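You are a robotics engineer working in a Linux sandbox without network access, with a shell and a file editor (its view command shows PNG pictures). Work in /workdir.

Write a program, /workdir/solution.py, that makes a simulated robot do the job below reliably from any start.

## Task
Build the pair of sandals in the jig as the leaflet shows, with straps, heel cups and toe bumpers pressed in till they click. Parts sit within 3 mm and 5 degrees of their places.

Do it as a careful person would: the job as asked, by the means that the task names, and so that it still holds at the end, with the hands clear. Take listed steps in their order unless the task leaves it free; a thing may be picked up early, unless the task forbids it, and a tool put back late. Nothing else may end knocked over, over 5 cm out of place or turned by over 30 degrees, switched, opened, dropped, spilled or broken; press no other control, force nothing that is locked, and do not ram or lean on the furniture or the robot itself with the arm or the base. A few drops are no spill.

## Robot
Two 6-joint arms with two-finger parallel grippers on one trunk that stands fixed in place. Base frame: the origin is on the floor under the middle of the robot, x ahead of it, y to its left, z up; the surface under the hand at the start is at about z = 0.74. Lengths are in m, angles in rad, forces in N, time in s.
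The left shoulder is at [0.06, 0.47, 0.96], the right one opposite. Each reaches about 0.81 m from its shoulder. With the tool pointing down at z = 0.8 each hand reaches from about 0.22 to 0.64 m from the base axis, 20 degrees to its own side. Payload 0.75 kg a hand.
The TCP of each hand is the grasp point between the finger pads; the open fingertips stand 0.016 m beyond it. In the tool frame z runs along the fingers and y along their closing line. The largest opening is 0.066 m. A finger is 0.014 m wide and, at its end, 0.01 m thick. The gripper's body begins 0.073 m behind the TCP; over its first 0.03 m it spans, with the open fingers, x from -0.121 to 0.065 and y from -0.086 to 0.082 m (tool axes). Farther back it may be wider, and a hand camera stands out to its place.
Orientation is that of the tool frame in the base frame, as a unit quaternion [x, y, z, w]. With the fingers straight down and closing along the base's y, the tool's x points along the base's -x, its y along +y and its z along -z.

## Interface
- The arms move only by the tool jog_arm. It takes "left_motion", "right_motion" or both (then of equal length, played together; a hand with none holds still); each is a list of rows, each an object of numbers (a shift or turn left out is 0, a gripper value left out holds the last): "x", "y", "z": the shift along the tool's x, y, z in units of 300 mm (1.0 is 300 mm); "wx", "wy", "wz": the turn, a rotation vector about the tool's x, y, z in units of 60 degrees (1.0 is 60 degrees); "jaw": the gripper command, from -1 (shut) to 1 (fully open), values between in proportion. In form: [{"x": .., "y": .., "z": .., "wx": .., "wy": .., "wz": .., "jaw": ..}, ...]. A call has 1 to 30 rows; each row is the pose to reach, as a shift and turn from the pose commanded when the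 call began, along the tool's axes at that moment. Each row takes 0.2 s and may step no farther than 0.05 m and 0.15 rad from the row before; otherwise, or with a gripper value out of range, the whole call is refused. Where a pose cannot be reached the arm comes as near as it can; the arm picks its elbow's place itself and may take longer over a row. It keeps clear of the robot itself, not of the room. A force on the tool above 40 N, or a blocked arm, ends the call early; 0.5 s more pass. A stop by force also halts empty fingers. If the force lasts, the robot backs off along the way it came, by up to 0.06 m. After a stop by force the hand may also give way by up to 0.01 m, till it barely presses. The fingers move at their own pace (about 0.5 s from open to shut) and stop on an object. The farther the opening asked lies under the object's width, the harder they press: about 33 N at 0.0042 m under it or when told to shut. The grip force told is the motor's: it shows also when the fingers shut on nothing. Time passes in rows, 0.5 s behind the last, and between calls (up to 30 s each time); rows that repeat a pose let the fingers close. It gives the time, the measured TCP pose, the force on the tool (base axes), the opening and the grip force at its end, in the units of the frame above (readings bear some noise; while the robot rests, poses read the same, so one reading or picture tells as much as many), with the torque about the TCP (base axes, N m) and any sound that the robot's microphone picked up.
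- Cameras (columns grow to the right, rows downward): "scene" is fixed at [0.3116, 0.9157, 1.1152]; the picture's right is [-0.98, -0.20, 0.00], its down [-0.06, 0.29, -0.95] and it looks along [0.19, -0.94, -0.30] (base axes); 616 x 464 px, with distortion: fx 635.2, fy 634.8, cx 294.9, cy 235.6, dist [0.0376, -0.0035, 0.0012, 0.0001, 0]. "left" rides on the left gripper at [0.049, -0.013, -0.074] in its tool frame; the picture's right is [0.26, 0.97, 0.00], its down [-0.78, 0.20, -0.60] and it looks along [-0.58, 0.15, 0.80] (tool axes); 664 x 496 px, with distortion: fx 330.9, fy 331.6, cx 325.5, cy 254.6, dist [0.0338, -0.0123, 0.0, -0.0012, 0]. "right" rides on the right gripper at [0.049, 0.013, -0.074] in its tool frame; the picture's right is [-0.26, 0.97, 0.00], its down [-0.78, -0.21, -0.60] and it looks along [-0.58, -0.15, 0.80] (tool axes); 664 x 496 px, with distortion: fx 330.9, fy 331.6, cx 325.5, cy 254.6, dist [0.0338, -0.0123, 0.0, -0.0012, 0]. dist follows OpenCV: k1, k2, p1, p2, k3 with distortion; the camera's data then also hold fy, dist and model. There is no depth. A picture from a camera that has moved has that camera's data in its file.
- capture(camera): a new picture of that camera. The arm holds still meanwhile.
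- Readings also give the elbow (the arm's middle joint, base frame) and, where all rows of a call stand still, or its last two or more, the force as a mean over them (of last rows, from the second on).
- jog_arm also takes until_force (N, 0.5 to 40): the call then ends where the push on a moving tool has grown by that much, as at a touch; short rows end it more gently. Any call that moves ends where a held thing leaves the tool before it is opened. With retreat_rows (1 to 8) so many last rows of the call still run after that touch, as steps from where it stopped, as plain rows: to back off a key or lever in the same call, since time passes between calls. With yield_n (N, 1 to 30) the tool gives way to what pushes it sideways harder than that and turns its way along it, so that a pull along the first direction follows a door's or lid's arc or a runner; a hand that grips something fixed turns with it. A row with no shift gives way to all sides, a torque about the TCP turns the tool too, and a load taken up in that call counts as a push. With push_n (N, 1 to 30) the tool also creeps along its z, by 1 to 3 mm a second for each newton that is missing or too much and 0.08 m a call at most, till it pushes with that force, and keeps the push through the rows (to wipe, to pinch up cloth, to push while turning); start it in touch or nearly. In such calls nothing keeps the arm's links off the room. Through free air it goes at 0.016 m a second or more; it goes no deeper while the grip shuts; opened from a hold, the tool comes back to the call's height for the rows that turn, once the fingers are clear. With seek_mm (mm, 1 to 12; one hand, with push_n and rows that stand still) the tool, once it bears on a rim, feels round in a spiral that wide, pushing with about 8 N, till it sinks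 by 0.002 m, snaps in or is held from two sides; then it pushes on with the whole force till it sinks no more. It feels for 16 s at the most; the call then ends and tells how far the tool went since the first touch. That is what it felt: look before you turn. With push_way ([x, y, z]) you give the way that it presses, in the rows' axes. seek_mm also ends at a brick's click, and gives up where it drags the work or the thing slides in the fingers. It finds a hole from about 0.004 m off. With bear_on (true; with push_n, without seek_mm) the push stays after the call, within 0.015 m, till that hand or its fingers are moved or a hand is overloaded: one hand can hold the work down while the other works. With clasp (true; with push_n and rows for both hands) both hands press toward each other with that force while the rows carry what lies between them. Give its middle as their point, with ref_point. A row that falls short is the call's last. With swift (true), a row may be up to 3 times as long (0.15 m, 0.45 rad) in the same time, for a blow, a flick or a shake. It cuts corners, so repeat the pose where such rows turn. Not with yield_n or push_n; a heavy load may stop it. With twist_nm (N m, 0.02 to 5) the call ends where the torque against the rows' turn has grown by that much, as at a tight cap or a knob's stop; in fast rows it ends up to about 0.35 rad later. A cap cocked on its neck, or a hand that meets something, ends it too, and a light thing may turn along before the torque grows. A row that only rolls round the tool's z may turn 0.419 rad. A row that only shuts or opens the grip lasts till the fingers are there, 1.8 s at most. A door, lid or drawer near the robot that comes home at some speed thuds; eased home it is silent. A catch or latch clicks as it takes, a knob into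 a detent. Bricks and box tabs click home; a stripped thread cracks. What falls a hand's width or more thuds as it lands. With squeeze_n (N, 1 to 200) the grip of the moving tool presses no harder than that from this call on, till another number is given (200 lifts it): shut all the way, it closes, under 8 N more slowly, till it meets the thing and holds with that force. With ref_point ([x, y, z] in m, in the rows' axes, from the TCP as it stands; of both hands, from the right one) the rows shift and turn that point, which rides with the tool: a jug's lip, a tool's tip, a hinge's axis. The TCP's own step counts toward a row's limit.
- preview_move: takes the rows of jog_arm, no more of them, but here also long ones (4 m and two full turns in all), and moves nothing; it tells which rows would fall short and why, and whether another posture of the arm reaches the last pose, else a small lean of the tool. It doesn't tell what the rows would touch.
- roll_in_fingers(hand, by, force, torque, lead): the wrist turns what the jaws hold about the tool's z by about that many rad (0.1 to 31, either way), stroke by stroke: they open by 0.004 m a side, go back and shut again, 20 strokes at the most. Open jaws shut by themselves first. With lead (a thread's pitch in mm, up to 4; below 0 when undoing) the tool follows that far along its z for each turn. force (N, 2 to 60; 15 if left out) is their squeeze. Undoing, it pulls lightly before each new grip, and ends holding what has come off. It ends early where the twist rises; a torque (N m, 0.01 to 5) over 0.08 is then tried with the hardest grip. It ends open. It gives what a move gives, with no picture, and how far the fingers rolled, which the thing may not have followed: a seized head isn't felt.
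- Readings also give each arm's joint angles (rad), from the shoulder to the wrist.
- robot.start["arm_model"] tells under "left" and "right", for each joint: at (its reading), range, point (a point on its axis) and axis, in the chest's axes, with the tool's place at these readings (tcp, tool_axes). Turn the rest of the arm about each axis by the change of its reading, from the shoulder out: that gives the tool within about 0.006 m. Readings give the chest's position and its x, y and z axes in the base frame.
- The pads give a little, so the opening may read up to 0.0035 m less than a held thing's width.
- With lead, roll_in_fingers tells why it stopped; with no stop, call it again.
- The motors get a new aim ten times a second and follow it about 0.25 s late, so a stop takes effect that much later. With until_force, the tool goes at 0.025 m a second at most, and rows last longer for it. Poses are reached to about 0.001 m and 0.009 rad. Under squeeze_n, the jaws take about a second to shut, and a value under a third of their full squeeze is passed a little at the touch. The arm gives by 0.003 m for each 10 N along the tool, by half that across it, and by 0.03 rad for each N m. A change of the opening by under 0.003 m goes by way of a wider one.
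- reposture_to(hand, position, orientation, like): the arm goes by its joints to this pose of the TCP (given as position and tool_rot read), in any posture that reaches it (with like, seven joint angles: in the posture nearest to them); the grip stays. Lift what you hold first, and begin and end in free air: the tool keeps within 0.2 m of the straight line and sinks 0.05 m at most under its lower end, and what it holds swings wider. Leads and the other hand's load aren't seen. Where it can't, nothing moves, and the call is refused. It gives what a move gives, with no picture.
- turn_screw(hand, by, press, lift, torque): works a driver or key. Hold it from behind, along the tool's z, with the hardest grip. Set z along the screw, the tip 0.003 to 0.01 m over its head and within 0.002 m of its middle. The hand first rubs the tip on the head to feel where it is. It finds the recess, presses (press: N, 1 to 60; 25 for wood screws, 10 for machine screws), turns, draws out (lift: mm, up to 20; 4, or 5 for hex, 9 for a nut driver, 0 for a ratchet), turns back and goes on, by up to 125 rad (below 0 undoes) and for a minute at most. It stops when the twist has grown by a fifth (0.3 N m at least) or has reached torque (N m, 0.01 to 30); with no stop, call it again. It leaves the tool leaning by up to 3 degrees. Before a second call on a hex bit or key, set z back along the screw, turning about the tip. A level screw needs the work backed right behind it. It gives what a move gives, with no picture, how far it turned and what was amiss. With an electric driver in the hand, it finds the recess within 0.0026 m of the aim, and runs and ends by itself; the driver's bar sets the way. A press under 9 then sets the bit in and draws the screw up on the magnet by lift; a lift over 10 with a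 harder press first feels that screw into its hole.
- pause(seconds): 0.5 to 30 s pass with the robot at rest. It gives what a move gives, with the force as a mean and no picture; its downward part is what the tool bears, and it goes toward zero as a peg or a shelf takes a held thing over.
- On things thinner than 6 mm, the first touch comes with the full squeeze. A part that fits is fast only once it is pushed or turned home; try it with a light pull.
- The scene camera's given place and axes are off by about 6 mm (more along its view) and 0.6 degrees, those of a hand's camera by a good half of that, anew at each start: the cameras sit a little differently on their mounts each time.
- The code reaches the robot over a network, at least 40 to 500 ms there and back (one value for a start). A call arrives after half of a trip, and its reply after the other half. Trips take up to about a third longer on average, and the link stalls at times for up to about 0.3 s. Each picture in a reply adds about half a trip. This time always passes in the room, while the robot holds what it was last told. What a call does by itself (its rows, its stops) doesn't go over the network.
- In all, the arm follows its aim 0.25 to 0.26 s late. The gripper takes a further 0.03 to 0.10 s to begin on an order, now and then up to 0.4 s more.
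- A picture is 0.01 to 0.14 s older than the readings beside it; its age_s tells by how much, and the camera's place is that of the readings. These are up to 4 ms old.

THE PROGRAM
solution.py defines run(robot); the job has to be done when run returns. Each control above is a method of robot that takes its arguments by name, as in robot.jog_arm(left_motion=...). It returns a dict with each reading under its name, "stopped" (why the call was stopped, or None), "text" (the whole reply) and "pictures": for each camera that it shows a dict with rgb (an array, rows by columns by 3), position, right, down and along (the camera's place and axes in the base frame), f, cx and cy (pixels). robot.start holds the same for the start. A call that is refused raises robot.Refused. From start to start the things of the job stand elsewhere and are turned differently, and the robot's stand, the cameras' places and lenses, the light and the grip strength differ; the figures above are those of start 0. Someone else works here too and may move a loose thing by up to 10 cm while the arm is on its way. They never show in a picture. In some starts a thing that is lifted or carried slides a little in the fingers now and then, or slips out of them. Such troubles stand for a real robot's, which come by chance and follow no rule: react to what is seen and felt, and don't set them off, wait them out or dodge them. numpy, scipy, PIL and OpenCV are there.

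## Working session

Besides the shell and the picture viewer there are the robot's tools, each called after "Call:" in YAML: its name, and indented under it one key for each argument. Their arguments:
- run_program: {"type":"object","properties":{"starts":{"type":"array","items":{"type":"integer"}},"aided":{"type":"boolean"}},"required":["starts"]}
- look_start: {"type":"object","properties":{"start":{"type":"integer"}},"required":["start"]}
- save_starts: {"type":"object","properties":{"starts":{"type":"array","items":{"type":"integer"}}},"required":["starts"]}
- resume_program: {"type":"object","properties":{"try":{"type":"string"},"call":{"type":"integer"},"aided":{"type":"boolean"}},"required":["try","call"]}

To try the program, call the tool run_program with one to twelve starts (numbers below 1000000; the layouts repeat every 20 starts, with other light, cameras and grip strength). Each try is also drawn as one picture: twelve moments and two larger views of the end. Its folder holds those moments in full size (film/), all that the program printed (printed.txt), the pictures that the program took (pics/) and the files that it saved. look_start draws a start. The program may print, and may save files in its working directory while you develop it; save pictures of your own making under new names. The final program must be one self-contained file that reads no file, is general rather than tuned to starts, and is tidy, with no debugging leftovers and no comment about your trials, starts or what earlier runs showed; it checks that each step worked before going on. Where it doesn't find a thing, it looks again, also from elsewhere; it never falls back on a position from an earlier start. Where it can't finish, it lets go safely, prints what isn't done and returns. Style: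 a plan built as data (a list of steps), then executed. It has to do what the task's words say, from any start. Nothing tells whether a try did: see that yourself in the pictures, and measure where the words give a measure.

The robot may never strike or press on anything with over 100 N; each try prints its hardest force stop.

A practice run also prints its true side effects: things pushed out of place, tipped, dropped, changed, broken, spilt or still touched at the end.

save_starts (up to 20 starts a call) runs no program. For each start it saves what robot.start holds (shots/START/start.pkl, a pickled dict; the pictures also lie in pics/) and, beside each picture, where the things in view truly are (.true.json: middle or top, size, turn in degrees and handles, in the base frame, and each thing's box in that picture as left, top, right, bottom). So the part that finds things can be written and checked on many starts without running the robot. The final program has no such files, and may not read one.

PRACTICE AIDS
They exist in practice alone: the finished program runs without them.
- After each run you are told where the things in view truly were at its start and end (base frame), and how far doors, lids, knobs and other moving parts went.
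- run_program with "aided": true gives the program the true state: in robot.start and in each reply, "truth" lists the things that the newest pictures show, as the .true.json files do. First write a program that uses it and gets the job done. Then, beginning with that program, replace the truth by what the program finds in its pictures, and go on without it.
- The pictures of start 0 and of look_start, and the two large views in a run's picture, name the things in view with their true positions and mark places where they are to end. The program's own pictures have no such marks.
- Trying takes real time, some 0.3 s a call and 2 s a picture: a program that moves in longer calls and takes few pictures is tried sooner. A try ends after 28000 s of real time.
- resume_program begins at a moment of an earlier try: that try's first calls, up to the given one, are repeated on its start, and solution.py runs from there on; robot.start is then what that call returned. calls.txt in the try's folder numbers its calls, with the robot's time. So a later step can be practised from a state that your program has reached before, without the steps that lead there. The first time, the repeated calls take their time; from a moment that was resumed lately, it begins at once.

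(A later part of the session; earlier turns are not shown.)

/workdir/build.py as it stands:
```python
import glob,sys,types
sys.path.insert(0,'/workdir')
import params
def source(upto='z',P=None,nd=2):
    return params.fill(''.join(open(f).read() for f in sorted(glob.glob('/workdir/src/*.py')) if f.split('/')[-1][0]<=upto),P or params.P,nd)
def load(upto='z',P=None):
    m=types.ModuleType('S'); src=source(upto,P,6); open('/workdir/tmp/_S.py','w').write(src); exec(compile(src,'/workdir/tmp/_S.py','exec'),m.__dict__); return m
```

View /workdir/tmp/m1.png

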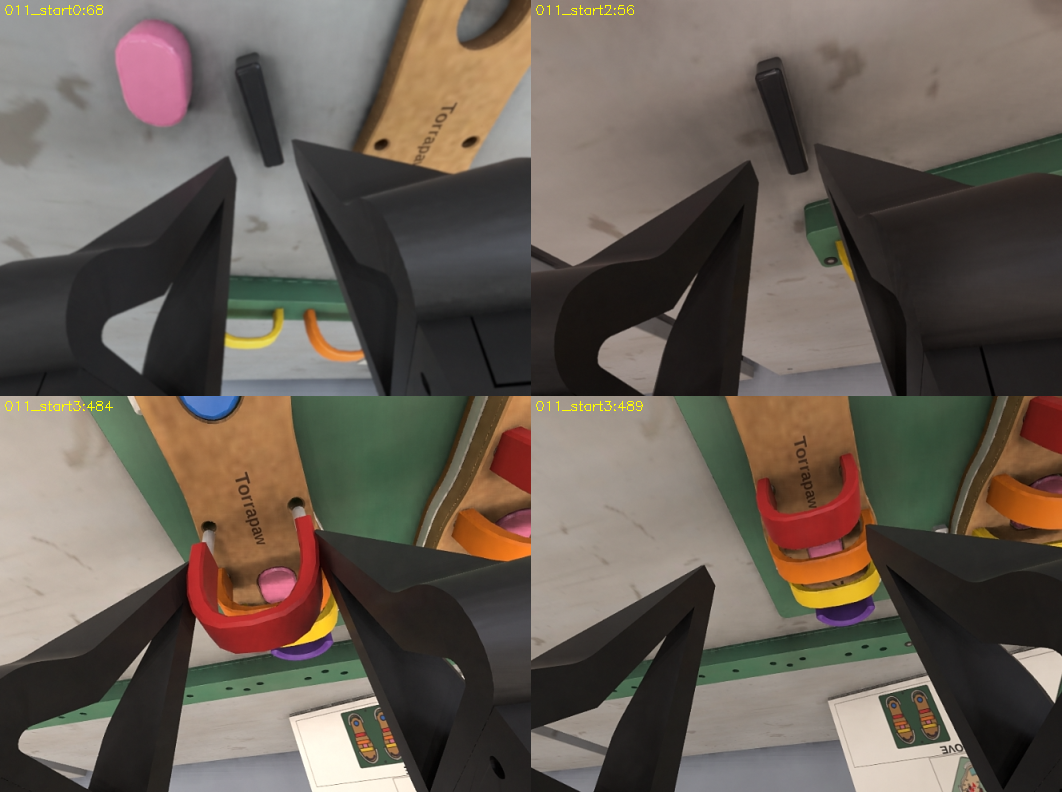

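```bash
cd /workdir && ls && wc -l src/*.py && cat mk.py && cat dev.py && cat params.json | head -c 3000
```

```text
build.py
dev.py
explore_lib.py
kin.py
mk.py
mkexp.py
params.json
params.py
pics
runs
shots
solution.py
src
start0
tmp
   87 src/a_head.py
  137 src/b_shapes.py
  127 src/c_models.py
  180 src/d_picture.py
  219 src/e_arm.py
  303 src/f_world.py
  104 src/g_plan.py
  256 src/h_job.py
 1413 total
import build,sys
src=build.source()
if 'final' not in sys.argv: src='import os\nfor _k in("OMP_NUM_THREADS","OPENBLAS_NUM_THREADS"): os.environ[_k]="1"\n'+src+open('/workdir/dev.py').read()
open('/workdir/solution.py','w').write(src); compile(src,'solution.py','exec'); print(len(src.split('\n')),'lines')


# ================= development harness (not part of the final program)
import pickle as _pk, time as _tm, sys as _sys, os as _os, traceback as _tb


class _Rec:
    def __init__(self, robot):
        self._r, self.start, self.Refused, self.n, self.t, self.pics = robot, robot.start, robot.Refused, 0, 0, 0
        self.f = open("rec.pkl", "wb")
        self._dump("start", {}, robot.start)

    def _dump(self, name, kw, r):
        r = dict(r)
        if r.get("pictures"):
            r["pictures"] = {c: dict(p, rgb=cv2.imencode(".png", p["rgb"], [cv2.IMWRITE_PNG_COMPRESSION, 1])[1]) for c, p in r["pictures"].items()}
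        _pk.dump((name, kw, r), self.f); self.f.flush()

    def __getattr__(self, name):
        def call(**kw):
            r = getattr(self._r, name)(**kw)
            self.n += 1; self.t = r.get("time", self.t); self.pics += name == "capture"
            self.last = r
            if r.get("stopped") or r.get("heard") or "out of reach" in r["text"]:
                print(f"   !! [{self.n}]", r.get("stopped"), r.get("heard"), "REACH" * ("out of reach" in r["text"]), r.get("left_contact_force"), r.get("right_contact_force"))
            self._dump(name, kw, r)
            return r
        return call


def _note(self, *words):
    r = self.world.robot
    print(f"[{r.n}]", *[round(w, 4 if w < 0.07 else 2) if isinstance(w, float) else w for w in words], flush=True)


Builder.note = _note


def _state(b):
    w = b.world
    name = lambda t: None if t is None else t.name if isinstance(t, Hand) else str(t)
    return dict(cov=w.covariance, hands={h.name: dict({k: v for k, v in vars(h).items() if k not in ("robot", "load")}, load=name(h.load)) for h in w.hands.values()},
                bodies={str(x): (name(x.parent), x.pose) for x in w.bodies},
                extra={k: [name(x) for x in v] for k, v in vars(b).items() if isinstance(v, (list, set))})


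def _restore(b, path):
    st, w = _pk.load(open(path, "rb")), b.world
    things = {None: None, **{h.name: h for h in w.hands.values()}, **{str(x): x for x in w.bodies}}
    w.covariance = st["cov"]
    for h in w.hands.values():
        vars(h).update(st["hands"][h.name]); h.load = things[h.load]
    for x in w.bodies:
        x.parent, x.pose = things[st["bodies"][str(x)][0]], st["bodies"][str(x)][1]
    for k, v in st["extra"].items():
        if hasattr(b, k): setattr(b, k, type(getattr(b, k))(things[x] for x in v))


_do = Builder.do


def _do2(self, step):
    if _os.path.isdir("."):
        _pk.dump(_state(self), open(f"state_{self.world.robot.n}.pkl", "wb"))
    self.note("== STEP", *step)
    out = _do(self, step)
    _pk.dump(_state(self), open(f"state_{self.world.robot.n}.pkl", "wb"))
    return out


Builder.do = _do2
_run = run


def run(robot):
    np.set_printoptions(suppress=True, linewidth=200)
    cv2.setNumThreads(1)
    t = _tm.time()
    out, rec = _sys.stdout, _Rec(robot)
    _sys.stdout = open("log.txt", "w")
    try:
        _run(rec)
    except BaseException:
        _tb.print_exc(file=_sys.stdout)
        print("CRASH", _tb.format_exc()[-300:], file=out)
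    _sys.stdout.close()
    _sys.stdout = out
    print("calls", rec.n, "pics", rec.pics, "real", round(_tm.time() - t), "cpu", round(_tm.process_time()))
{"sole": [[-100.8840860475977, -0.12158734729561219], [-97.96576131371778, 10.719324175699068], [-90.61113349144472, 18.903852270853044], [-79.81839993384081, 23.545680354283686], [-66.00313726121173, 25.538676592350214], [-50.02230758197201, 25.661897726459426], [-34.942428538440446, 25.506313647237125], [-19.921090436234234, 26.84843685169085], [-4.814911833234285, 29.281542397365005], [8.118289578196132, 31.80492834824059], [19.994299196563496, 33.00017770212558], [34.94894033705866, 32.04766109556793], [50.00404188852094, 30.168077017998534], [64.9700812636985, 25.49573728054918], [79.82034320938506, 18.847687613208763], [91.70911684796347, 10.57016727661361], [99.13669688084632, 0.5819920367585126], [102.17400133874624, -9.102712437039624], [99.0420037273198, -20.242241681639584], [90.34510754171554, -29.05188323203878], [78.12726335412383, -33.96593048869053], [62.93792868380558, -36.71248737781682], [47.95389829242293, -37.79021286332025], [33.087929928955276, -36.59926977882181], [18.141934509125548, -34.636776213120385], [5.047810093809483, -30.54841439493183], [-9.93167054952078, -28.084656105448108], [-27.976693498238905, -26.22261956068781], [-46.84965256558623, -24.93224588455377], [-64.93614340062275, -26.023279519229344], [-79.73920477855893, -23.990083101013422], [-90.56369911481718, -19.481001976601032], [-97.91629552616521, -11.173641205638571]], "heel": [-64.1564159155239, -0.20797674253060291], "shank": [-15.204369846246445, -0.0010335874494229857], "ball": [36.796010799686336, -2.58931845873107], "ballr": 10.319775574123838, "cuph": [[-83.2, 17.4], [-83.2, -18.0], [-92.7, -0.3]], "bumh": [[84.4, 9.5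], [84.4, -23.7], [93.3, -7.1]], "insh": [[-13.2, 21.0], [-13.2, -21.0]], "midh": [[18.8, 26.2], [18.8, -28.0]], "toeh": [[50.8, 23.1], [50.8, -31.0]], "hole": 6.350737640691622, "tread": 5.0, "solebev": 0.01, "bedbev": 0.09557801081096144, "nest": [-0.9235907626122555, 62.240328496376215], "plate": [243.91172177048054, 235.9090104865739, 5.364324007565106], "plater": 8.12467705775228, "ribgap": 0.8942118498864036, "ribw": 9.072857044713272, "ribh": 7.074908594558574, "ribbev": 1.7476888071759513, "ribends": [-59.40405777200667, 53.02871227479278], "rack": [840.7012044435513, 39.35215136097961, 22.789951746909583], "rackr": 4.0, "rackbev": 0.6, "slots": [43.091864676348116, 126.18181688178676, 209.2385934930596, 292.31133974337695, 375.6515977712581], "cupx": -1.249898228369729, "bumx": -0.38271946672162915, "peg": 17.529344471280336, "pegd": 5.595997585969995, "pegbev": 1.4172023948796404, "cup": [[7.883250868102567, 19.740538274261585], [-0.6937463047893815, 13.105403448439079], [-4.221082069332453, 6.511290509144581], [-5.127704120017951, 0]], "cupw": 5.960062367528985, "cuptop": 33.59508214395128, "cupbev": 1.9745199973490957, "bum": [[-5.529562791168233, 18.41422822502895], [1.3175064381288437, 13.474678984840713], [5.120543390019718, 7.435317239541394], [6.584460428239337, 0]], "bumw": 5.848001788730983, "bumtop": 17.78096891
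```

```bash
cd /workdir && cat src/a_head.py src/b_shapes.py src/c_models.py
```

```text
"""Builds the pair of sandals in the jig, in the order of the leaflet."""
import itertools
from collections import namedtuple

import cv2
import numpy as np
from scipy.interpolate import CubicSpline
from scipy.spatial.transform import Rotation

MM = 0.001
DEG = np.pi / 180
TABLE = 0.74
UP = np.array([0.0, 0.0, 1.0])
HANDS = ("left", "right")


# ---------------------------------------------------------------- poses (4 x 4 matrices)

def rot(vector):
    return cv2.Rodrigues(np.array(vector, float))[0]


def rotvec(matrix):
    return Rotation.from_matrix(matrix).as_rotvec()


def rx(angle):
    return rot([angle, 0, 0])


def ry(angle):
    return rot([0, angle, 0])


def rz(angle):
    return rot([0, 0, angle])


def pose(position=(0, 0, 0), axes=None):
    out = np.eye(4)
    out[:3, 3] = position
    if axes is not None:
        out[:3, :3] = axes
    return out


def inverse(a):
    return pose(-a[:3, :3].T @ a[:3, 3], a[:3, :3].T)


def apply(a, points):
    return np.asarray(points) @ a[:3, :3].T + a[:3, 3]


def nudged(a, delta):
    """The pose shifted by delta[:3] and turned about its origin by delta[3:], in the outer axes."""
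    return pose(a[:3, 3] + delta[:3], rot(delta[3:]) @ a[:3, :3])


def shifted(a, shift):
    return pose(a[:3, 3] + shift, a[:3, :3])


def difference(a, b):
    """The nudge that takes pose b to pose a."""
    return np.r_[a[:3, 3] - b[:3, 3], rotvec(a[:3, :3] @ b[:3, :3].T)]


def turned(axes):
    """Takes a nudge into other axes."""
    out = np.zeros((6, 6))
    out[:3, :3] = out[3:, 3:] = axes
    return out


def yaw_of(a):
    return np.arctan2(a[1, 0], a[0, 0])


def unit(vectors):
    return vectors / np.maximum(np.linalg.norm(vectors, axis=-1, keepdims=True), 1e-12)


def norm(vector):
    return float(np.linalg.norm(vector))


# ---------------------------------------------------------------- shapes (outlines in mm)

def resampled(points, step=0.25):
    """A closed outline with evenly spaced points, counter-clockwise."""
    points = np.asarray(points, float)
    ring = np.vstack([points, points[:1]])
    if np.sum(ring[:-1, 0] * ring[1:, 1] - ring[1:, 0] * ring[:-1, 1]) < 0:
        ring = ring[::-1]
    along = np.r_[0, np.cumsum(np.linalg.norm(np.diff(ring, axis=0), axis=1))]
    at = np.linspace(0, along[-1], int(along[-1] / step), endpoint=False)
    return np.c_[np.interp(at, along, ring[:, 0]), np.interp(at, along, ring[:, 1])]


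def curve(points, closed=False, count=300):
    points = np.asarray(points, float)
    if closed:
        points = np.vstack([points, points[:1]])
    along = np.r_[0, np.cumsum(np.linalg.norm(np.diff(points, axis=0), axis=1))]
    spline = CubicSpline(along, points, bc_type="periodic" if closed else "not-a-knot")
    return spline(np.linspace(0, along[-1], count, endpoint=not closed))


def oblong(x, y, length, width, radius):
    corners = []
    for quarter, (sx, sy) in enumerate(((1, 1), (-1, 1), (-1, -1), (1, -1))):
        angle = (quarter + np.linspace(0, 1, 13)) * np.pi / 2
        corners.append(np.c_[x + sx * (length / 2 - radius) + radius * np.cos(angle),
                             y + sy * (width / 2 - radius) + radius * np.sin(angle)])
    return np.vstack(corners)


def disc(x, y, diameter):
    return oblong(x, y, diameter, diameter, diameter / 2)


def band(line, width, rounded=False):
    """The outline of a strip along a line, with square or round ends."""
    tangent = unit(np.gradient(line, axis=0))
    side = tangent[:, ::-1] * [-1, 1]
    angle = np.linspace(0, np.pi, 13)[1:-1, None]
    outline = []
    for sign, end in ((1, -1), (-1, 0)):
        outline.append((line + sign * side * width / 2)[::sign])
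        if rounded:
            outline.append(line[end] + sign * width / 2 * (np.cos(angle) * side[end] + np.sin(angle) * tangent[end]))
    return np.vstack(outline)


def both_halves(half, axis):
    """A line from its first half, which ends on the mirror line."""
    half = np.asarray(half, float)
    return np.vstack([half, half[-2::-1] * np.where(np.arange(2) == axis, -1, 1)])


Edges = namedtuple("Edges", "point normal tangent colour rim doubt")


class Prism:
    """An outline with holes, extruded from low to high along the z of its axes, with bevelled rims."""
    CELL = 0.4

    def __init__(self, outline, low, high, colour, bevel=(0, 0), holes=(), hole_bevel=0.0, axes=np.eye(3),
                 doubt=0.3, hidden=()):
        self.low, self.high, self.colour, self.axes = low, high, colour, axes
        self.bevel, self.hole_bevel, self.doubt, self.hidden = bevel, hole_bevel, doubt, hidden
        self.loops = [resampled(outline)] + [resampled(hole)[::-1] for hole in holes]
        self.normals = [unit(np.roll(loop, -2, 0) - np.roll(loop, 2, 0))[:, ::-1] * [1, -1] for loop in self.loops]
        self.box = np.array([[*self.loops[0].min(0), low], [*self.loops[0].max(0), high]])
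        self.corner = self.box[0, :2] - 2
        filled = np.zeros(((self.box[1, :2] + 2 - self.corner) / self.CELL).astype(int)[::-1], np.uint8)
        cv2.fillPoly(filled, [np.int32((loop - self.corner) / self.CELL * 16) for loop in self.loops], 1, shift=4)
        self.depth_map = (cv2.distanceTransform(filled, cv2.DIST_L2, 5) - 1) * self.CELL

    def rims(self):
        """Points round the lower and the upper rim (metres, in the body's frame)."""
        loop = self.loops[0][::6]
        return np.array([np.c_[loop, np.full(len(loop), level)] for level in (self.low, self.high)]) @ self.axes.T * MM

    def depth(self, points):
        """How far points (mm, in the prism's axes) lie inside it; negative outside."""
        cell = np.rint((points[..., :2] - self.corner) / self.CELL).astype(int)
        rows, columns = self.depth_map.shape
        side = self.depth_map[np.clip(cell[..., 1], 0, rows - 1), np.clip(cell[..., 0], 0, columns - 1)]
        under, over = self.high - points[..., 2], points[..., 2] - self.low
        return np.minimum.reduce([side, under, over, (side + under - self.bevel[1]) * 0.7,
                                  (side + over - self.bevel[0]) * 0.7])

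    def hides(self, eye, points):
        """Which points the prism hides from the eye (metres, in the body's frame)."""
        eye, points = eye @ self.axes / MM, points @ self.axes / MM
        way = np.where(abs(eye - points) < 1e-9, 1e-9, eye - points)
        cuts = (self.box[:, None] - points) / way
        first, last = np.maximum(cuts.min(0).max(1), 0), np.minimum(cuts.max(0).min(1), 1)
        hit = np.flatnonzero(first < last)
        out = np.zeros(len(points), bool)
        if len(hit):
            at = first[hit, None] + (last - first)[hit, None] * np.linspace(0.01, 0.99, 28)
            out[hit] = self.depth(points[hit, None] + at[..., None] * way[hit, None]).max(1) > 0.45
        return out

    def edges(self, eye, spacing):
        """Points along the contours that the eye sees, about spacing (mm) apart."""
        eye = eye @ self.axes / MM
        found = []

        def add(point, normal, tangent, is_hole):
            count = len(point)
            found.append((point, normal, tangent, np.full(count, is_hole),
                          np.full(count, self.doubt * (0.4 if is_hole else 1))))

        add(*np.zeros((3, 0, 3)), False)
        for number, (loop, normals) in enumerate(zip(self.loops, self.normals)):
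            is_hole = number > 0
            stride = max(1, min(int(spacing / 0.25), len(loop) // 12))
            flat, wall = (np.c_[v[::stride], np.zeros(len(v[::stride]))] for v in (loop, normals))
            for name, level, sign, bevel in (("low", self.low, -1, self.bevel[0]), ("high", self.high, 1, self.bevel[1])):
                if name in self.hidden and not is_hole or is_hole and (eye[2] - level) * sign < 0:
                    continue
                bevel = self.hole_bevel if is_hole else bevel
                sight, cap = flat + UP * level - eye, UP * sign
                a, b = np.sum(wall * sight, 1)[:, None], (sight @ cap)[:, None]
                keep = (a * b < 0)[:, 0] | is_hole
                normal = wall if is_hole else unit(abs(b) * wall + abs(a) * cap)
                point = flat + UP * level - bevel * np.where((abs(a) > abs(b)) | is_hole, wall, cap)
                add(point[keep], normal[keep], np.cross(UP, wall)[keep], is_hole)
            if not is_hole:
                facing = np.sum(normals * (loop - eye[:2]), 1) > 0
                levels = np.arange(self.low + self.bevel[0] + spacing / 2, self.high - self.bevel[1] - 0.5, spacing)
                for at in np.flatnonzero(facing != np.roll(facing, 1)):
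                    normal = unit(np.r_[(loop[at] - eye[:2])[::-1] * [1, -1], 0])
                    ones = np.ones((len(levels), 1))
                    add(np.c_[ones * loop[at], levels], ones * normal * np.sign(normal[:2] @ normals[at]), ones * UP, False)
        point, normal, tangent, rim, doubt = (np.concatenate(column) for column in zip(*found))
        return Edges(point @ self.axes.T * MM, normal @ self.axes.T, tangent @ self.axes.T,
                     np.full(len(point), self.colour, object), rim, doubt * MM)


# ---------------------------------------------------------------- the things of the job (mm; left sandal, toe to +x)

SOLE = curve(@sole@, closed=True)
POCKETS = {"heel cushion": @heel@, "shank": @shank@, "ball cushion": @ball@}
INSERTS = {"heel cushion": (22, 22, 11), "shank": (48, 10, @shankr@), "ball cushion": (32, 22, @ballr@)}
SOCKETS = {"heel cup": @cuph@,
           "toe bumper": @bumh@,
           "instep strap": @insh@,
           "middle strap": @midh@,
           "toe strap": @toeh@}
WALLS = {"heel cup": (@cup@, @cupw@, @cuptop@),
         "toe bumper": (@bum@, @bumw@, @bumtop@)}
ARCHES = {"instep strap": @ins@,
          "middle strap": @mid@,
          "toe strap": @toe@}
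COLOURS = {"outsole": "white", "footbed": "cork", "shank": "black", "heel cushion": "blue", "ball cushion": "pink",
           "heel cup": "teal", "toe bumper": "purple", "instep strap": "red", "middle strap": "orange",
           "toe strap": "yellow"}
SOLE_HEIGHT, TREAD, PEG = 12.0, @tread@, @peg@
PLATE, NEST = @plate@, @nest@
RACK = @rack@
RACK_PLACES = dict(zip(SOCKETS, zip((@cupx@, @bumx@, 0, 0, 0), @slots@)))
ACROSS = np.array([[0.0, 0, 1], [1, 0, 0], [0, 1, 0]])


def pegs_of(kind):
    return np.array(SOCKETS[kind]) - np.mean(SOCKETS[kind], 0)


def pocket(kind):
    length, width, radius = INSERTS[kind]
    return oblong(*POCKETS[kind], length + @clear@, width + @clear@, radius + @clear@ / 2)


def sole_prisms(kind, side):
    flip = [1, side]
    pockets = [name for name in POCKETS if kind == "outsole" or name != "shank"]
    holes = [disc(x, y, @hole@) for places in SOCKETS.values() for x, y in places] + [pocket(name) for name in pockets]
    holes = [hole * flip for hole in holes]
    if kind == "footbed":
        return [Prism(SOLE * flip, 0, SOLE_HEIGHT, "cork", (@bedbev@, @bedbev@), holes, hidden=["low"])]
    return [Prism(SOLE * flip, TREAD, SOLE_HEIGHT, "white", (0, @solebev@), holes, hidden=["low"]),
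            Prism(SOLE * flip, 0, TREAD, "brown", hidden=["low", "high"], doubt=2)]


def part_prisms(kind, side):
    """A part's shape. Its origin is under its middle; that of a pegged part is where the pegs begin."""
    colour = COLOURS[kind]
    if kind in ("outsole", "footbed"):
        return sole_prisms(kind, side)
    if kind in INSERTS:
        height, bevel = (14, @shankbev@) if kind == "shank" else (20, @cushbev@)
        return [Prism(oblong(0, 0, *INSERTS[kind]), 0, height, colour, (bevel, bevel), doubt=0.2)]
    if kind in WALLS:
        half, width, height = WALLS[kind]
        body = Prism(band(curve(both_halves(half, 1)), width, True), 0, height, colour, (0, @cupbev@), doubt=0.2)
    else:
        arch = curve(both_halves(ARCHES[kind], 0))
        outline = band(arch, np.interp(arch[:, 1:], (0, arch[:, 1].max()), @strapw@))
        body = Prism(outline, -8, 8, colour, (@strapbev@, @strapbev@), axes=ACROSS, doubt=0.25)
    return [body] + [Prism(disc(x, y, @pegd@), -PEG, 0, "peg", (@pegbev@, 0), doubt=0.15, hidden=["high"])
                     for x, y in pegs_of(kind)]


def jig_prisms():
    length, width, height = PLATE
    prisms = [Prism(oblong(0, 0, length, width, @plater@), 0, height, "green", (0, 0.5), doubt=0.5)]
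    loop = resampled(SOLE)
    outward = unit(np.roll(loop, -8, 0) - np.roll(loop, 8, 0))[:, ::-1] * [1, -1]
    line = loop + outward * (@ribgap@ + @ribw@ / 2)
    heel_end, toe_end = @ribends@
    for chosen in (loop[:, 0] < heel_end, loop[:, 0] > toe_end):
        start = np.argmax(chosen & ~np.roll(chosen, 1))
        rib = band(np.roll(line, -start, 0)[:chosen.sum():4], @ribw@) + NEST
        prisms += [Prism(rib * [1, side], height, height + @ribh@, "grey", (0, @ribbev@)) for side in (1, -1)]
    return prisms


def rack_prisms():
    length, width, height = RACK
    holes = [disc(x + dx, side * y + dy, @hole@) for kind, (x, y) in RACK_PLACES.items()
             for side in (1, -1) for dx, dy in pegs_of(kind)]
    return [Prism(oblong(0, 0, width, length, @rackr@), 0, height, "green", (0, @rackbev@), holes, doubt=0.5)]


def rack_place(kind, side):
    x, y = RACK_PLACES[kind]
    return pose(np.array([x, side * y, RACK[2]]) * MM)


def seat(kind, side):
    """Where a part belongs: an outsole in the jig, the others in the frame of the sole that takes them."""
    if kind == "outsole":
        place = (*NEST, PLATE[2])
    elif kind == "footbed":
        place = (0, 0, SOLE_HEIGHT)
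    elif kind in POCKETS:
        place = (*POCKETS[kind], TREAD)
    else:
        place = (*np.mean(SOCKETS[kind], 0), SOLE_HEIGHT)
    return pose(np.array(place) * [MM, side * MM, MM])


class Body:
    """A rigid thing. Its pose is given in its parent: the base frame (None), another body or a hand's tool."""

    def __init__(self, kind, side, prisms):
        self.kind, self.side, self.prisms = kind, side, prisms
        self.parent, self.pose, self.slot, self.quality = None, None, None, None
        self.rims = [prism.rims() for prism in prisms]
        self.points = np.vstack([rims.reshape(-1, 3) for rims in self.rims])
        self.box = np.array([self.points.min(0), self.points.max(0)])
        self.middle, self.radius = self.box.mean(0), norm(self.box[1] - self.box[0]) / 2

    def __str__(self):
        return {1: "left ", -1: "right ", 0: ""}[self.side] + self.kind

    def edges(self, eye, spacing):
        return Edges(*(np.concatenate(column) for column in zip(*(p.edges(eye, spacing) for p in self.prisms))))

    def hides(self, eye, points):
        return np.any([prism.hides(eye, points) for prism in self.prisms], 0)

    def holds(self, points):
        return np.any([prism.depth(points @ prism.axes / MM) > 0 for prism in self.prisms], 0)
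```

```bash
cd /workdir && cat src/d_picture.py src/e_arm.py
```

```text
# ---------------------------------------------------------------- pictures

HUES = {"red": (357, 11, 0.50, 1.1), "orange": (26, 11, 0.72, 1.1), "cork": (30, 12, 0.33, 0.74),
        "brown": (28, 12, 0.45, 0.90), "yellow": (49, 10, 0.55, 1.1), "green": (140, 27, 0.17, 0.75),
        "teal": (183, 14, 0.45, 1.1), "blue": (214, 13, 0.55, 1.1), "purple": (268, 20, 0.35, 1.1),
        "pink": (335, 15, 0.20, 0.62)}
FINGER = @finger@
Contour = namedtuple("Contour", "point pixel across colour rim doubt")


def ramp(value, zero, one):
    return np.clip((value - zero) / (one - zero), 0, 1)


def sample(image, pixels):
    pixels = pixels.astype(np.float32)
    return cv2.remap(image, pixels[..., 0], pixels[..., 1], cv2.INTER_LINEAR, borderMode=cv2.BORDER_REPLICATE)


def white_balance(rgb):
    """Gains that make the bench, the commonest nearly grey surface, grey."""
    pixels = rgb[::3, ::3].reshape(-1, 3).astype(float)
    pixels = pixels[(pixels.min(1) > 70) & (pixels.max(1) < 245)]
    gains = np.ones(3)
    for limit in (0.25, 0.12, 0.06):
        balanced = pixels * gains
        grey = pixels[np.ptp(balanced, axis=1) < limit * balanced.max(1)]
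        if len(grey) > 100:
            gains = 1 / np.median(grey / grey.mean(1, keepdims=True), 0)
    return gains


def finger_points(gap, side):
    """Corners of one finger in the tool frame: tip (2), outer edge, inner edge, knuckle (2)."""
    return (np.array(FINGER) * MM + [0, gap / 2, 0]) * [1, side, 1]


class Picture:
    def __init__(self, shot, gains):
        self.focus = np.array([shot["f"], shot.get("fy", shot["f"])])
        self.centre = np.array([shot["cx"], shot["cy"]])
        self.distortion = np.array(shot.get("dist", np.zeros(5)), float)
        self.rgb = cv2.GaussianBlur(np.float32(shot["rgb"] * gains), (0, 0), 0.6)
        self.size = np.array(self.rgb.shape[1::-1])
        self.hue, self.saturation, self.value = cv2.split(cv2.cvtColor(self.rgb, cv2.COLOR_RGB2HSV))
        light = self.rgb @ np.float32([0.3, 0.55, 0.15])
        self.channels = np.dstack([light, self.rgb[..., 0] - light, self.rgb[..., 2] - light])
        self.seen = set()
        self.unmask()

    def unmask(self):
        self.clear, self.maps = np.ones(self.hue.shape, np.float32), {}

    def project(self, points):
        """Pixels of points in the camera's frame."""
        flat = points[..., :2] / np.maximum(points[..., 2:], 1e-3)
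        flat = flat / np.maximum(1, np.linalg.norm(flat, axis=-1, keepdims=True) / 2.2)
        k1, k2, p1, p2, k3 = self.distortion
        x, y = flat[..., 0], flat[..., 1]
        r = np.minimum(x * x + y * y, 2.0)
        skew = np.stack([2 * p1 * x * y + p2 * (r + 2 * x * x), p1 * (r + 2 * y * y) + 2 * p2 * x * y], -1)
        return (flat * (1 + r * (k1 + r * (k2 + r * k3)))[..., None] + skew) * self.focus + self.centre

    def slopes(self, points):
        """How the pixels of points change with the points: n x 2 x 3."""
        out = np.zeros((len(points), 2, 3))
        out[:, 0, 0] = out[:, 1, 1] = 1
        out[:, :, 2] = -points[:, :2] / points[:, 2:]
        return out * self.focus[:, None] / points[:, 2:, None]

    def rays(self, pixels):
        flat = (np.reshape(pixels, (-1, 2)) - self.centre) / self.focus
        flat = cv2.undistortPoints(flat[:, None], np.eye(3), self.distortion)[:, 0]
        return np.c_[flat, np.ones(len(flat))]

    def mask_fingers(self, mount, gap):
        covered = np.zeros(self.clear.shape, np.uint8)
        for side in (1, -1):
            corners = apply(inverse(mount), finger_points(gap, side))
            for chosen in ((0, 1, 2, 3), (1, 3, 4, 5)):
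                ends = corners[list(chosen)]
                points = np.concatenate([np.linspace(a, b, 12) for a, b in itertools.combinations(ends, 2)])
                cv2.fillConvexPoly(covered, cv2.convexHull(np.int32(self.project(points))), 1)
        self.clear = np.float32(1 - cv2.dilate(covered, np.ones((7, 7), np.uint8)))
        self.clear[[0, 1, -2, -1]] = self.clear[:, [0, 1, -2, -1]] = 0
        self.maps = {}

    def likeness(self, colour, blur=0):
        """Per pixel, from 0 to 1, how well it matches a colour."""
        if (colour, blur) not in self.maps:
            self.maps[colour, blur] = self.blurred(self.likeness(colour), blur) if blur else self.match(colour)
        return self.maps[colour, blur]

    def blurred(self, image, blur):
        weight = cv2.GaussianBlur(self.clear, (0, 0), blur)
        return cv2.GaussianBlur(image * self.clear, (0, 0), blur) / np.maximum(weight, 0.05)

    def match(self, colour):
        if colour in HUES:
            hue, spread, least, most = HUES[colour]
            off = abs((self.hue - hue + 180) % 360 - 180)
            return (ramp(off, 1.4 * spread, 0.8 * spread) * ramp(self.saturation, least - 0.08, least + 0.04)
                    * ramp(self.saturation, most + 0.08, most - 0.02) * ramp(self.value, 12, 30))
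        grey = (self.saturation < 0.15) & (self.clear > 0) & (self.value > 70)
        bench = np.median(self.value[grey]) if grey.sum() > 500 else 150
        if colour == "black":
            return ramp(self.value, 0.55 * bench, 0.38 * bench) * ramp(self.saturation, 0.45, 0.3)
        pale = ramp(self.saturation, 0.3, 0.17) * ramp(self.value, 40, 65)
        return pale * (ramp(self.value, 0.9 * bench, min(1.3 * bench, 250)) * 0.6 + 0.4) if colour == "white" else pale

    def contour(self, body, bodies, views, spacing=4.0):
        """The edge points of a body that can be seen; views holds each body's pose in the camera's frame."""
        view = views[body]
        eye = inverse(view)[:3, 3]
        distance = max(norm(np.clip(eye, *body.box) - eye), 0.06)
        edges = body.edges(eye, min(spacing * distance / self.focus[0] / MM, 4.0))
        points = apply(view, edges.point)
        pixels = self.project(points)
        keep = np.flatnonzero((points[:, 2] > 0.02) & np.all((pixels > 3) & (pixels < self.size - 4), 1))
        keep = keep[self.clear[pixels[keep, 1].astype(int), pixels[keep, 0].astype(int)] > 0]
        for other in bodies:
            back = inverse(views[other])
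            if len(keep) and self.may_hide(other, views[other], points[keep]):
                keep = keep[~other.hides(back[:3, 3], apply(back, points[keep]))]
        slopes = self.slopes(points[keep])
        along, outward = (np.einsum("nij,nj->ni", slopes, v[keep] @ view[:3, :3].T) for v in (edges.tangent, edges.normal))
        across = unit(along[:, ::-1] * [1, -1])
        across *= np.where(np.sum(across * outward, 1) < 0, -1, 1)[:, None]
        doubt = np.hypot(0.35, edges.doubt[keep] * self.focus[0] / points[keep, 2])
        return Contour(edges.point[keep], pixels[keep], across, edges.colour[keep], edges.rim[keep], doubt)

    @staticmethod
    def may_hide(body, view, points):
        middle = apply(view, body.middle)
        along = np.clip(points @ middle / np.sum(points * points, 1), 0, 1)
        return np.linalg.norm(along[:, None] * points - middle, axis=1).min() < body.radius

    def find_edges(self, contour, reach):
        """How far (px) along its normal each contour point meets a fitting edge, and how clear that is (0: none)."""
        count = len(contour.pixel)
        if not count:
            return np.zeros(0), np.zeros(0)
        steps = np.arange(-2 * int(reach) - 7, 2 * int(reach) + 8) / 2
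        pixels = contour.pixel[:, None] + steps[:, None] * contour.across[:, None]
        profile, clear = sample(self.channels, pixels), sample(self.clear, pixels)
        own = np.zeros(clear.shape, np.float32)
        for colour in set(contour.colour):
            chosen = contour.colour == colour
            own[chosen] = sample(self.likeness(colour), pixels[chosen])

        def at(values, offset):
            return values[:, 6 + offset:values.shape[1] - 6 + offset]

        change = at(profile, -2) - at(profile, 2)
        tint = np.linalg.norm(change * np.float32([0.5, 1.3, 1.3]), axis=2)
        white, black, peg = (contour.colour[:, None] == colour for colour in ("white", "black", "peg"))
        by_light = white | black | contour.rim[:, None]
        strength = np.where(by_light, np.where(black, -1, 1) * change[..., 0], tint)
        inside, outside = (at(own, -4) + at(own, -6)) / 2, np.minimum(at(own, 4), at(own, 6))
        score = np.sqrt(np.maximum(strength, 0)) * inside * np.where(by_light, 1, 1 - np.where(peg, 0.7, 0.9) * outside)
        score *= (at(clear, -3) > 0.99) & (at(clear, 3) > 0.99) & (strength > 7)
        peak = (strength[:, 1:-1] >= strength[:, :-2]) & (strength[:, 1:-1] > strength[:, 2:])
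        places, score = steps[7:-7], score[:, 1:-1] * peak
        best = np.argmax(score * np.exp(-(places / reach) ** 2), 1)
        rows = np.arange(count)
        before, top, after = (strength[rows, best + k] for k in range(3))
        fine = 0.25 * (before - after) / np.minimum(before - 2 * top + after, -1e-3)
        return places[best] + np.clip(fine, -0.25, 0.25), ramp(score[rows, best], 0.8, 4.0)

    def agreement(self, contour, pixels, blur):
        """For many placings of a contour (m x n x 2), how far its colours lie inside it rather than outside."""
        total = np.zeros(len(pixels))
        for colour in set(contour.colour) - {"peg", "brown"}:
            chosen = contour.colour == colour
            step, at = blur * contour.across[chosen], pixels[:, chosen]
            image = self.likeness(colour, blur * 0.7)
            total += np.sum((sample(image, at - step) - sample(image, at + step)) * sample(self.clear, at), 1)
        return total


# ---------------------------------------------------------------- the arms

DOWN = np.diag([-1.0, 1, -1])
JOINT_AXES = np.eye(3)[[2, 1, 1, 2, 1, 2]]
LINKS = np.array([[0, 0, 0], [0.06, 0, 0.3], [0, 0, 0.3], [0, 0, 0], [0, 0, 0.1997], [0, 0, 0]])
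RANGES = np.array([[-3.04, -1.8, 0.3, -3.04, 0.02, -3.04], [3.04, 1.219, 3.09, 3.04, 2.19, 3.04]])
REACH = 0.605
OPEN = 0.066
MOUNTS = {"left": pose([0.049, -0.0125, -0.074], rot(np.array([-31.19, -24.01, 72.36]) * DEG)),
          "right": pose([0.049, 0.0125, -0.074], rot(np.array([-25.68, -33.41, 100.85]) * DEG))}
STIFFNESS = np.array([70.0, 250, 230, 100, 100, 14])

# The trim takes readings to true poses: joint offsets, bending under weight, shifts of base and tool, and a
# remainder that wanders as the arm moves.
TRIM_DOUBT = np.r_[[0.035] * 3, [0.05] * 3, [0.02] * 4, [0.005] * 3, [0.001] * 3, [0.005] * 3, [0.0006] * 3, [0.002] * 3]
WANDER = slice(19, 25)

# The lag takes commands to readings: a bias and a friction band for each joint, sag under weight, and a shift of
# the controller's aim.
LAG = np.r_[[0] * 6, 0.0053, 0.026, 0.03, 0.0026, 0.003, 0.006, 0.045, 0.022, 0.03, 0.06, [0] * 3]
LAG_DOUBT = np.r_[[0.002] * 6, 0.001, 0.004, 0.005, 0.0007, 0.001, 0.0015, 0.006, 0.01, 0.03, 0.03, [0.001] * 3]
STICK_SLIP = np.array([1.5, 2.4, 4.0, 2.5, 3.5, 3.5]) * 0.001
BIAS, AIM = slice(0, 6), slice(16, 19)


Pace = namedtuple("Pace", "last growth most")
BRISK, GENTLE, SLOW = Pace(0.003, 0.8, 0.032), Pace(0.0015, 0.4, 0.016), Pace(0.0015, 0.3, 0.005)


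class Trouble(Exception):
    """A move or a look did not work out."""


def attitude(yaw, tilt):
    """Tool axes with the fingers leaning forward by tilt, then turned about the vertical."""
    return rz(yaw) @ ry(-tilt) @ DOWN


def length_of(delta):
    return max(norm(delta[:3]), 0.3 * norm(delta[3:]), 1e-9)


def paced(poses, pace):
    """Rows along a chain of poses. They shorten toward its end, so that the arm does not swing past it."""
    poses = poses[::-1]
    deltas = [difference(b, a) for a, b in zip(poses, poses[1:])]
    marks = np.r_[0, np.cumsum([length_of(delta) for delta in deltas])]
    rows, left = [], 0.0
    while left < marks[-1]:
        leg = np.searchsorted(marks, left, "right") - 1
        rows.append(nudged(poses[leg], deltas[leg] * (left - marks[leg]) / length_of(deltas[leg])))
        left += min(pace.most, pace.last + pace.growth * left)
    return rows[::-1]


class Hand:
    """One arm: its readings, its kinematics, and moves to true poses that allow for sag and friction."""

    def __init__(self, robot, name):
        self.robot, self.name = robot, name
        self.side = 1 if name == "left" else -1
        self.signs = np.where(JOINT_AXES[:, 2] > 0, -self.side, 1)
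        self.shoulder = np.array([0.06, 0.47 * self.side, 0.96])
        self.mount, self.trim, self.slot = MOUNTS[name], np.zeros(len(TRIM_DOUBT)), None
        self.gains, self.looked_from, self.load = None, None, None
        self.sounds = []
        self.read(robot.start)
        self.command, self.opening = self.forward(self.angles)[0], OPEN
        self.lag, self.lag_covariance = LAG.copy(), np.diag(LAG_DOUBT ** 2)
        self.ways, self.run = np.ones(6), np.zeros(6)

    def read(self, reply):
        self.angles = np.delete(reply[self.name + "_joint angles"], 2)
        self.gap = reply[self.name + "_finger_gap"]
        self.sounds += [sound for sound in str(reply.get("heard")).replace(",", " ").split() if sound in ("snap", "pop")]

    def forward(self, angles):
        """The tool's pose and its Jacobian."""
        place, axes, points, ways = self.shoulder, np.eye(3), [], []
        for axis, link, angle in zip(JOINT_AXES * self.signs[:, None], LINKS, angles):
            points.append(place)
            ways.append(axes @ axis)
            axes = axes @ rot(axis * angle)
            place = place + axes @ link
        return pose(place, axes), np.hstack([np.cross(ways, place - np.array(points)), ways]).T

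    def wrist(self, tool):
        return tool[:3, 3] - tool[:3, 2] * LINKS[4, 2] - self.shoulder

    def solve(self, tool):
        wrist = self.wrist(tool)
        upper, lower, crank = norm(LINKS[1]), LINKS[2, 2], np.arctan2(LINKS[1, 0], LINKS[1, 2])
        bend = np.arccos(np.clip((min(norm(wrist), REACH) ** 2 - upper ** 2 - lower ** 2) / (2 * upper * lower), -1, 1))
        waist = np.arctan2(wrist[1], wrist[0])
        lean = np.arctan2(norm(wrist[:2]), wrist[2]) - np.arctan2(lower * np.sin(bend), upper + lower * np.cos(bend))
        rest = (rz(waist) @ ry(lean + bend)).T @ tool[:3, :3]
        return self.signs * [waist, lean - crank, bend + crank, np.arctan2(rest[1, 2], rest[0, 2]),
                             np.arccos(np.clip(rest[2, 2], -1, 1)), np.arctan2(rest[2, 1], -rest[2, 0])]

    def true_pose(self, angles):
        """Where the tool truly is at these readings, and how that changes with the trim."""
        weight = -self.forward(angles)[1][2, 1:5]
        tool, jacobian = self.forward(angles + self.trim[:6] + np.r_[0, weight * self.trim[6:10], 0])
        slopes = np.hstack([jacobian, jacobian[:, 1:5] * weight, np.eye(6)[:, :3], turned(tool[:3, :3]), np.eye(6)])
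        return nudged(tool, slopes[:, 10:] @ self.trim[10:]), slopes

    @property
    def tool(self):
        return self.true_pose(self.angles)[0]

    @property
    def camera(self):
        return self.tool @ self.mount

    def reading_for(self, target, rounds=4):
        """The pose that the arm reads when the tool is truly at the target."""
        reading = target
        for _ in range(rounds):
            angles = self.solve(reading)
            reading = nudged(self.forward(angles)[0], difference(target, self.true_pose(angles)[0]))
        return reading

    def strain(self, target, reserve=0.0):
        """How far (rad) a true pose lies beyond the arm's easy range, with a reserve for the shoulder."""
        reading = self.reading_for(target, 2)
        angles, margins = self.solve(reading), np.array([0.1, reserve, 0.1, 0.15, 0.1, 0.15])
        beyond = np.maximum(RANGES[0] + margins - angles, angles + margins - RANGES[1])
        return max(0, beyond.max()) + 10 * max(0, norm(self.wrist(reading)) - REACH)

    def lag_slopes(self, angles):
        weight = -self.forward(angles)[1][2, 1:5]
        friction = self.ways * np.r_[1, np.maximum(weight[:2], 0.2), 1, 1, 1]
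        return np.hstack([np.eye(6), -np.diag(friction), np.eye(6)[:, 1:5] * weight])

    def command_for(self, angles, push):
        """The command that draws the joints to these readings, there to bear down with push (N)."""
        aim = angles - self.lag_slopes(angles) @ self.lag[:AIM.start] - push * self.forward(angles)[1][2] / STIFFNESS
        command = shifted(self.forward(np.clip(aim, *RANGES))[0], -self.lag[AIM])
        return self.forward(np.clip(self.solve(command), *RANGES))[0]

    def doubt_lag(self, bias, aim):
        self.lag_covariance[BIAS, BIAS] += bias ** 2 * np.eye(6)
        self.lag_covariance[AIM, AIM] += aim ** 2 * np.eye(3)

    def learn_lag(self):
        """Learns from the joints that ran freely at the end of a move."""
        aim, ran = self.solve(shifted(self.command, self.lag[AIM])), self.run > 0.0025
        slopes = np.hstack([self.lag_slopes(self.angles), np.linalg.pinv(self.forward(aim)[1])[:, :3]])[ran]
        miss = (self.angles - aim)[ran] - slopes[:, :AIM.start] @ self.lag[:AIM.start]
        noise = np.diag(STICK_SLIP[ran] ** 2)
        surprise = miss @ np.linalg.solve(slopes @ self.lag_covariance @ slopes.T + noise, miss) > 18
        self.doubt_lag(0.001 * surprise, 0.004 * surprise)
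        gain = self.lag_covariance @ slopes.T @ np.linalg.inv(slopes @ self.lag_covariance @ slopes.T + noise)
        self.lag += gain @ miss
        self.lag_covariance -= gain @ slopes @ self.lag_covariance
        self.doubt_lag(0, 0.001 * surprise)

    def send(self, rows):
        """Plays commanded poses as rows. Tells whether all of them ran."""
        for first in range(0, len(rows), 30):
            steps = [inverse(self.command) @ row for row in rows[first:first + 30]]
            values = [np.r_[s[:3, 3] / 0.3, rotvec(s[:3, :3]) / (60 * DEG), 2 * self.opening / OPEN - 1] for s in steps]
            motion = [dict(zip(("x", "y", "z", "wx", "wy", "wz", "jaw"), map(float, row))) for row in values]
            reply = self.robot.jog_arm(**{self.name + "_motion": motion})
            self.read(reply)
            self.command = rows[first + len(steps) - 1]
            if reply["stopped"] or "out of reach" in reply["text"]:
                self.command = self.forward(self.angles)[0]
                self.doubt_lag(0.002, 0.002)
                return False
        return True

    def follow(self, track, pace, push=None):
        """Takes the joints through a list of readings. With a push (N), the tool may end in touch."""
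        commands, before = [self.command], self.angles
        for angles in track:
            turning = (angles - before) * self.ways < -0.0005
            self.ways = np.where(turning, -self.ways, self.ways)
            if turning.any():
                commands.append(self.command_for(before, 0.0))
            onward = np.maximum((angles - before) * self.ways, 0)
            self.run, before = np.where(turning, 0, self.run) + onward, before + onward * self.ways
            commands.append(self.command_for(angles, (push or 0.0) * (angles is track[-1])))
        self.doubt_lag(0.0002 + 0.002 * abs(track[-1] - self.angles).max(), 0.0002)
        done = self.send(paced(commands, pace))
        if done and push is None:
            self.learn_lag()
        else:
            self.run = np.zeros(6)
        return done

    def track_to(self, reading):
        """Readings along the straight way to a pose."""
        delta = difference(self.forward(self.angles)[0], reading)
        count = int(length_of(delta) / 0.015) + 1
        return [self.solve(nudged(reading, delta * left / count)) for left in range(count)[::-1]]

    def move(self, target, pace=BRISK, push=None):
        return self.follow(self.track_to(self.reading_for(target)), pace, push)

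    def approach(self, target, pace=GENTLE, back=0.004):
        """Goes to a true pose so that each joint ends running the way it will run when the tool goes on down."""
        reading = self.reading_for(target)
        goal = self.solve(reading)
        descent = goal - self.solve(shifted(reading, UP * back))
        before = goal - np.where(descent < 0, -1, 1) * np.clip(abs(descent), back, 3 * back)
        return self.follow(self.track_to(self.forward(before)[0]) + [goal], pace)

    def set_fingers(self, opening):
        self.opening = min(opening, OPEN)
        self.send([self.command] * 3)

    def start_from(self, target):
        """Goes to a pose by the joints, so that the commanded pose is known exactly."""
        self.read(self.robot.reposture_to(hand=self.name, position=target[:3, 3].tolist(),
                                          orientation=Rotation.from_matrix(target[:3, :3]).as_quat().tolist()))
        self.command = target
```

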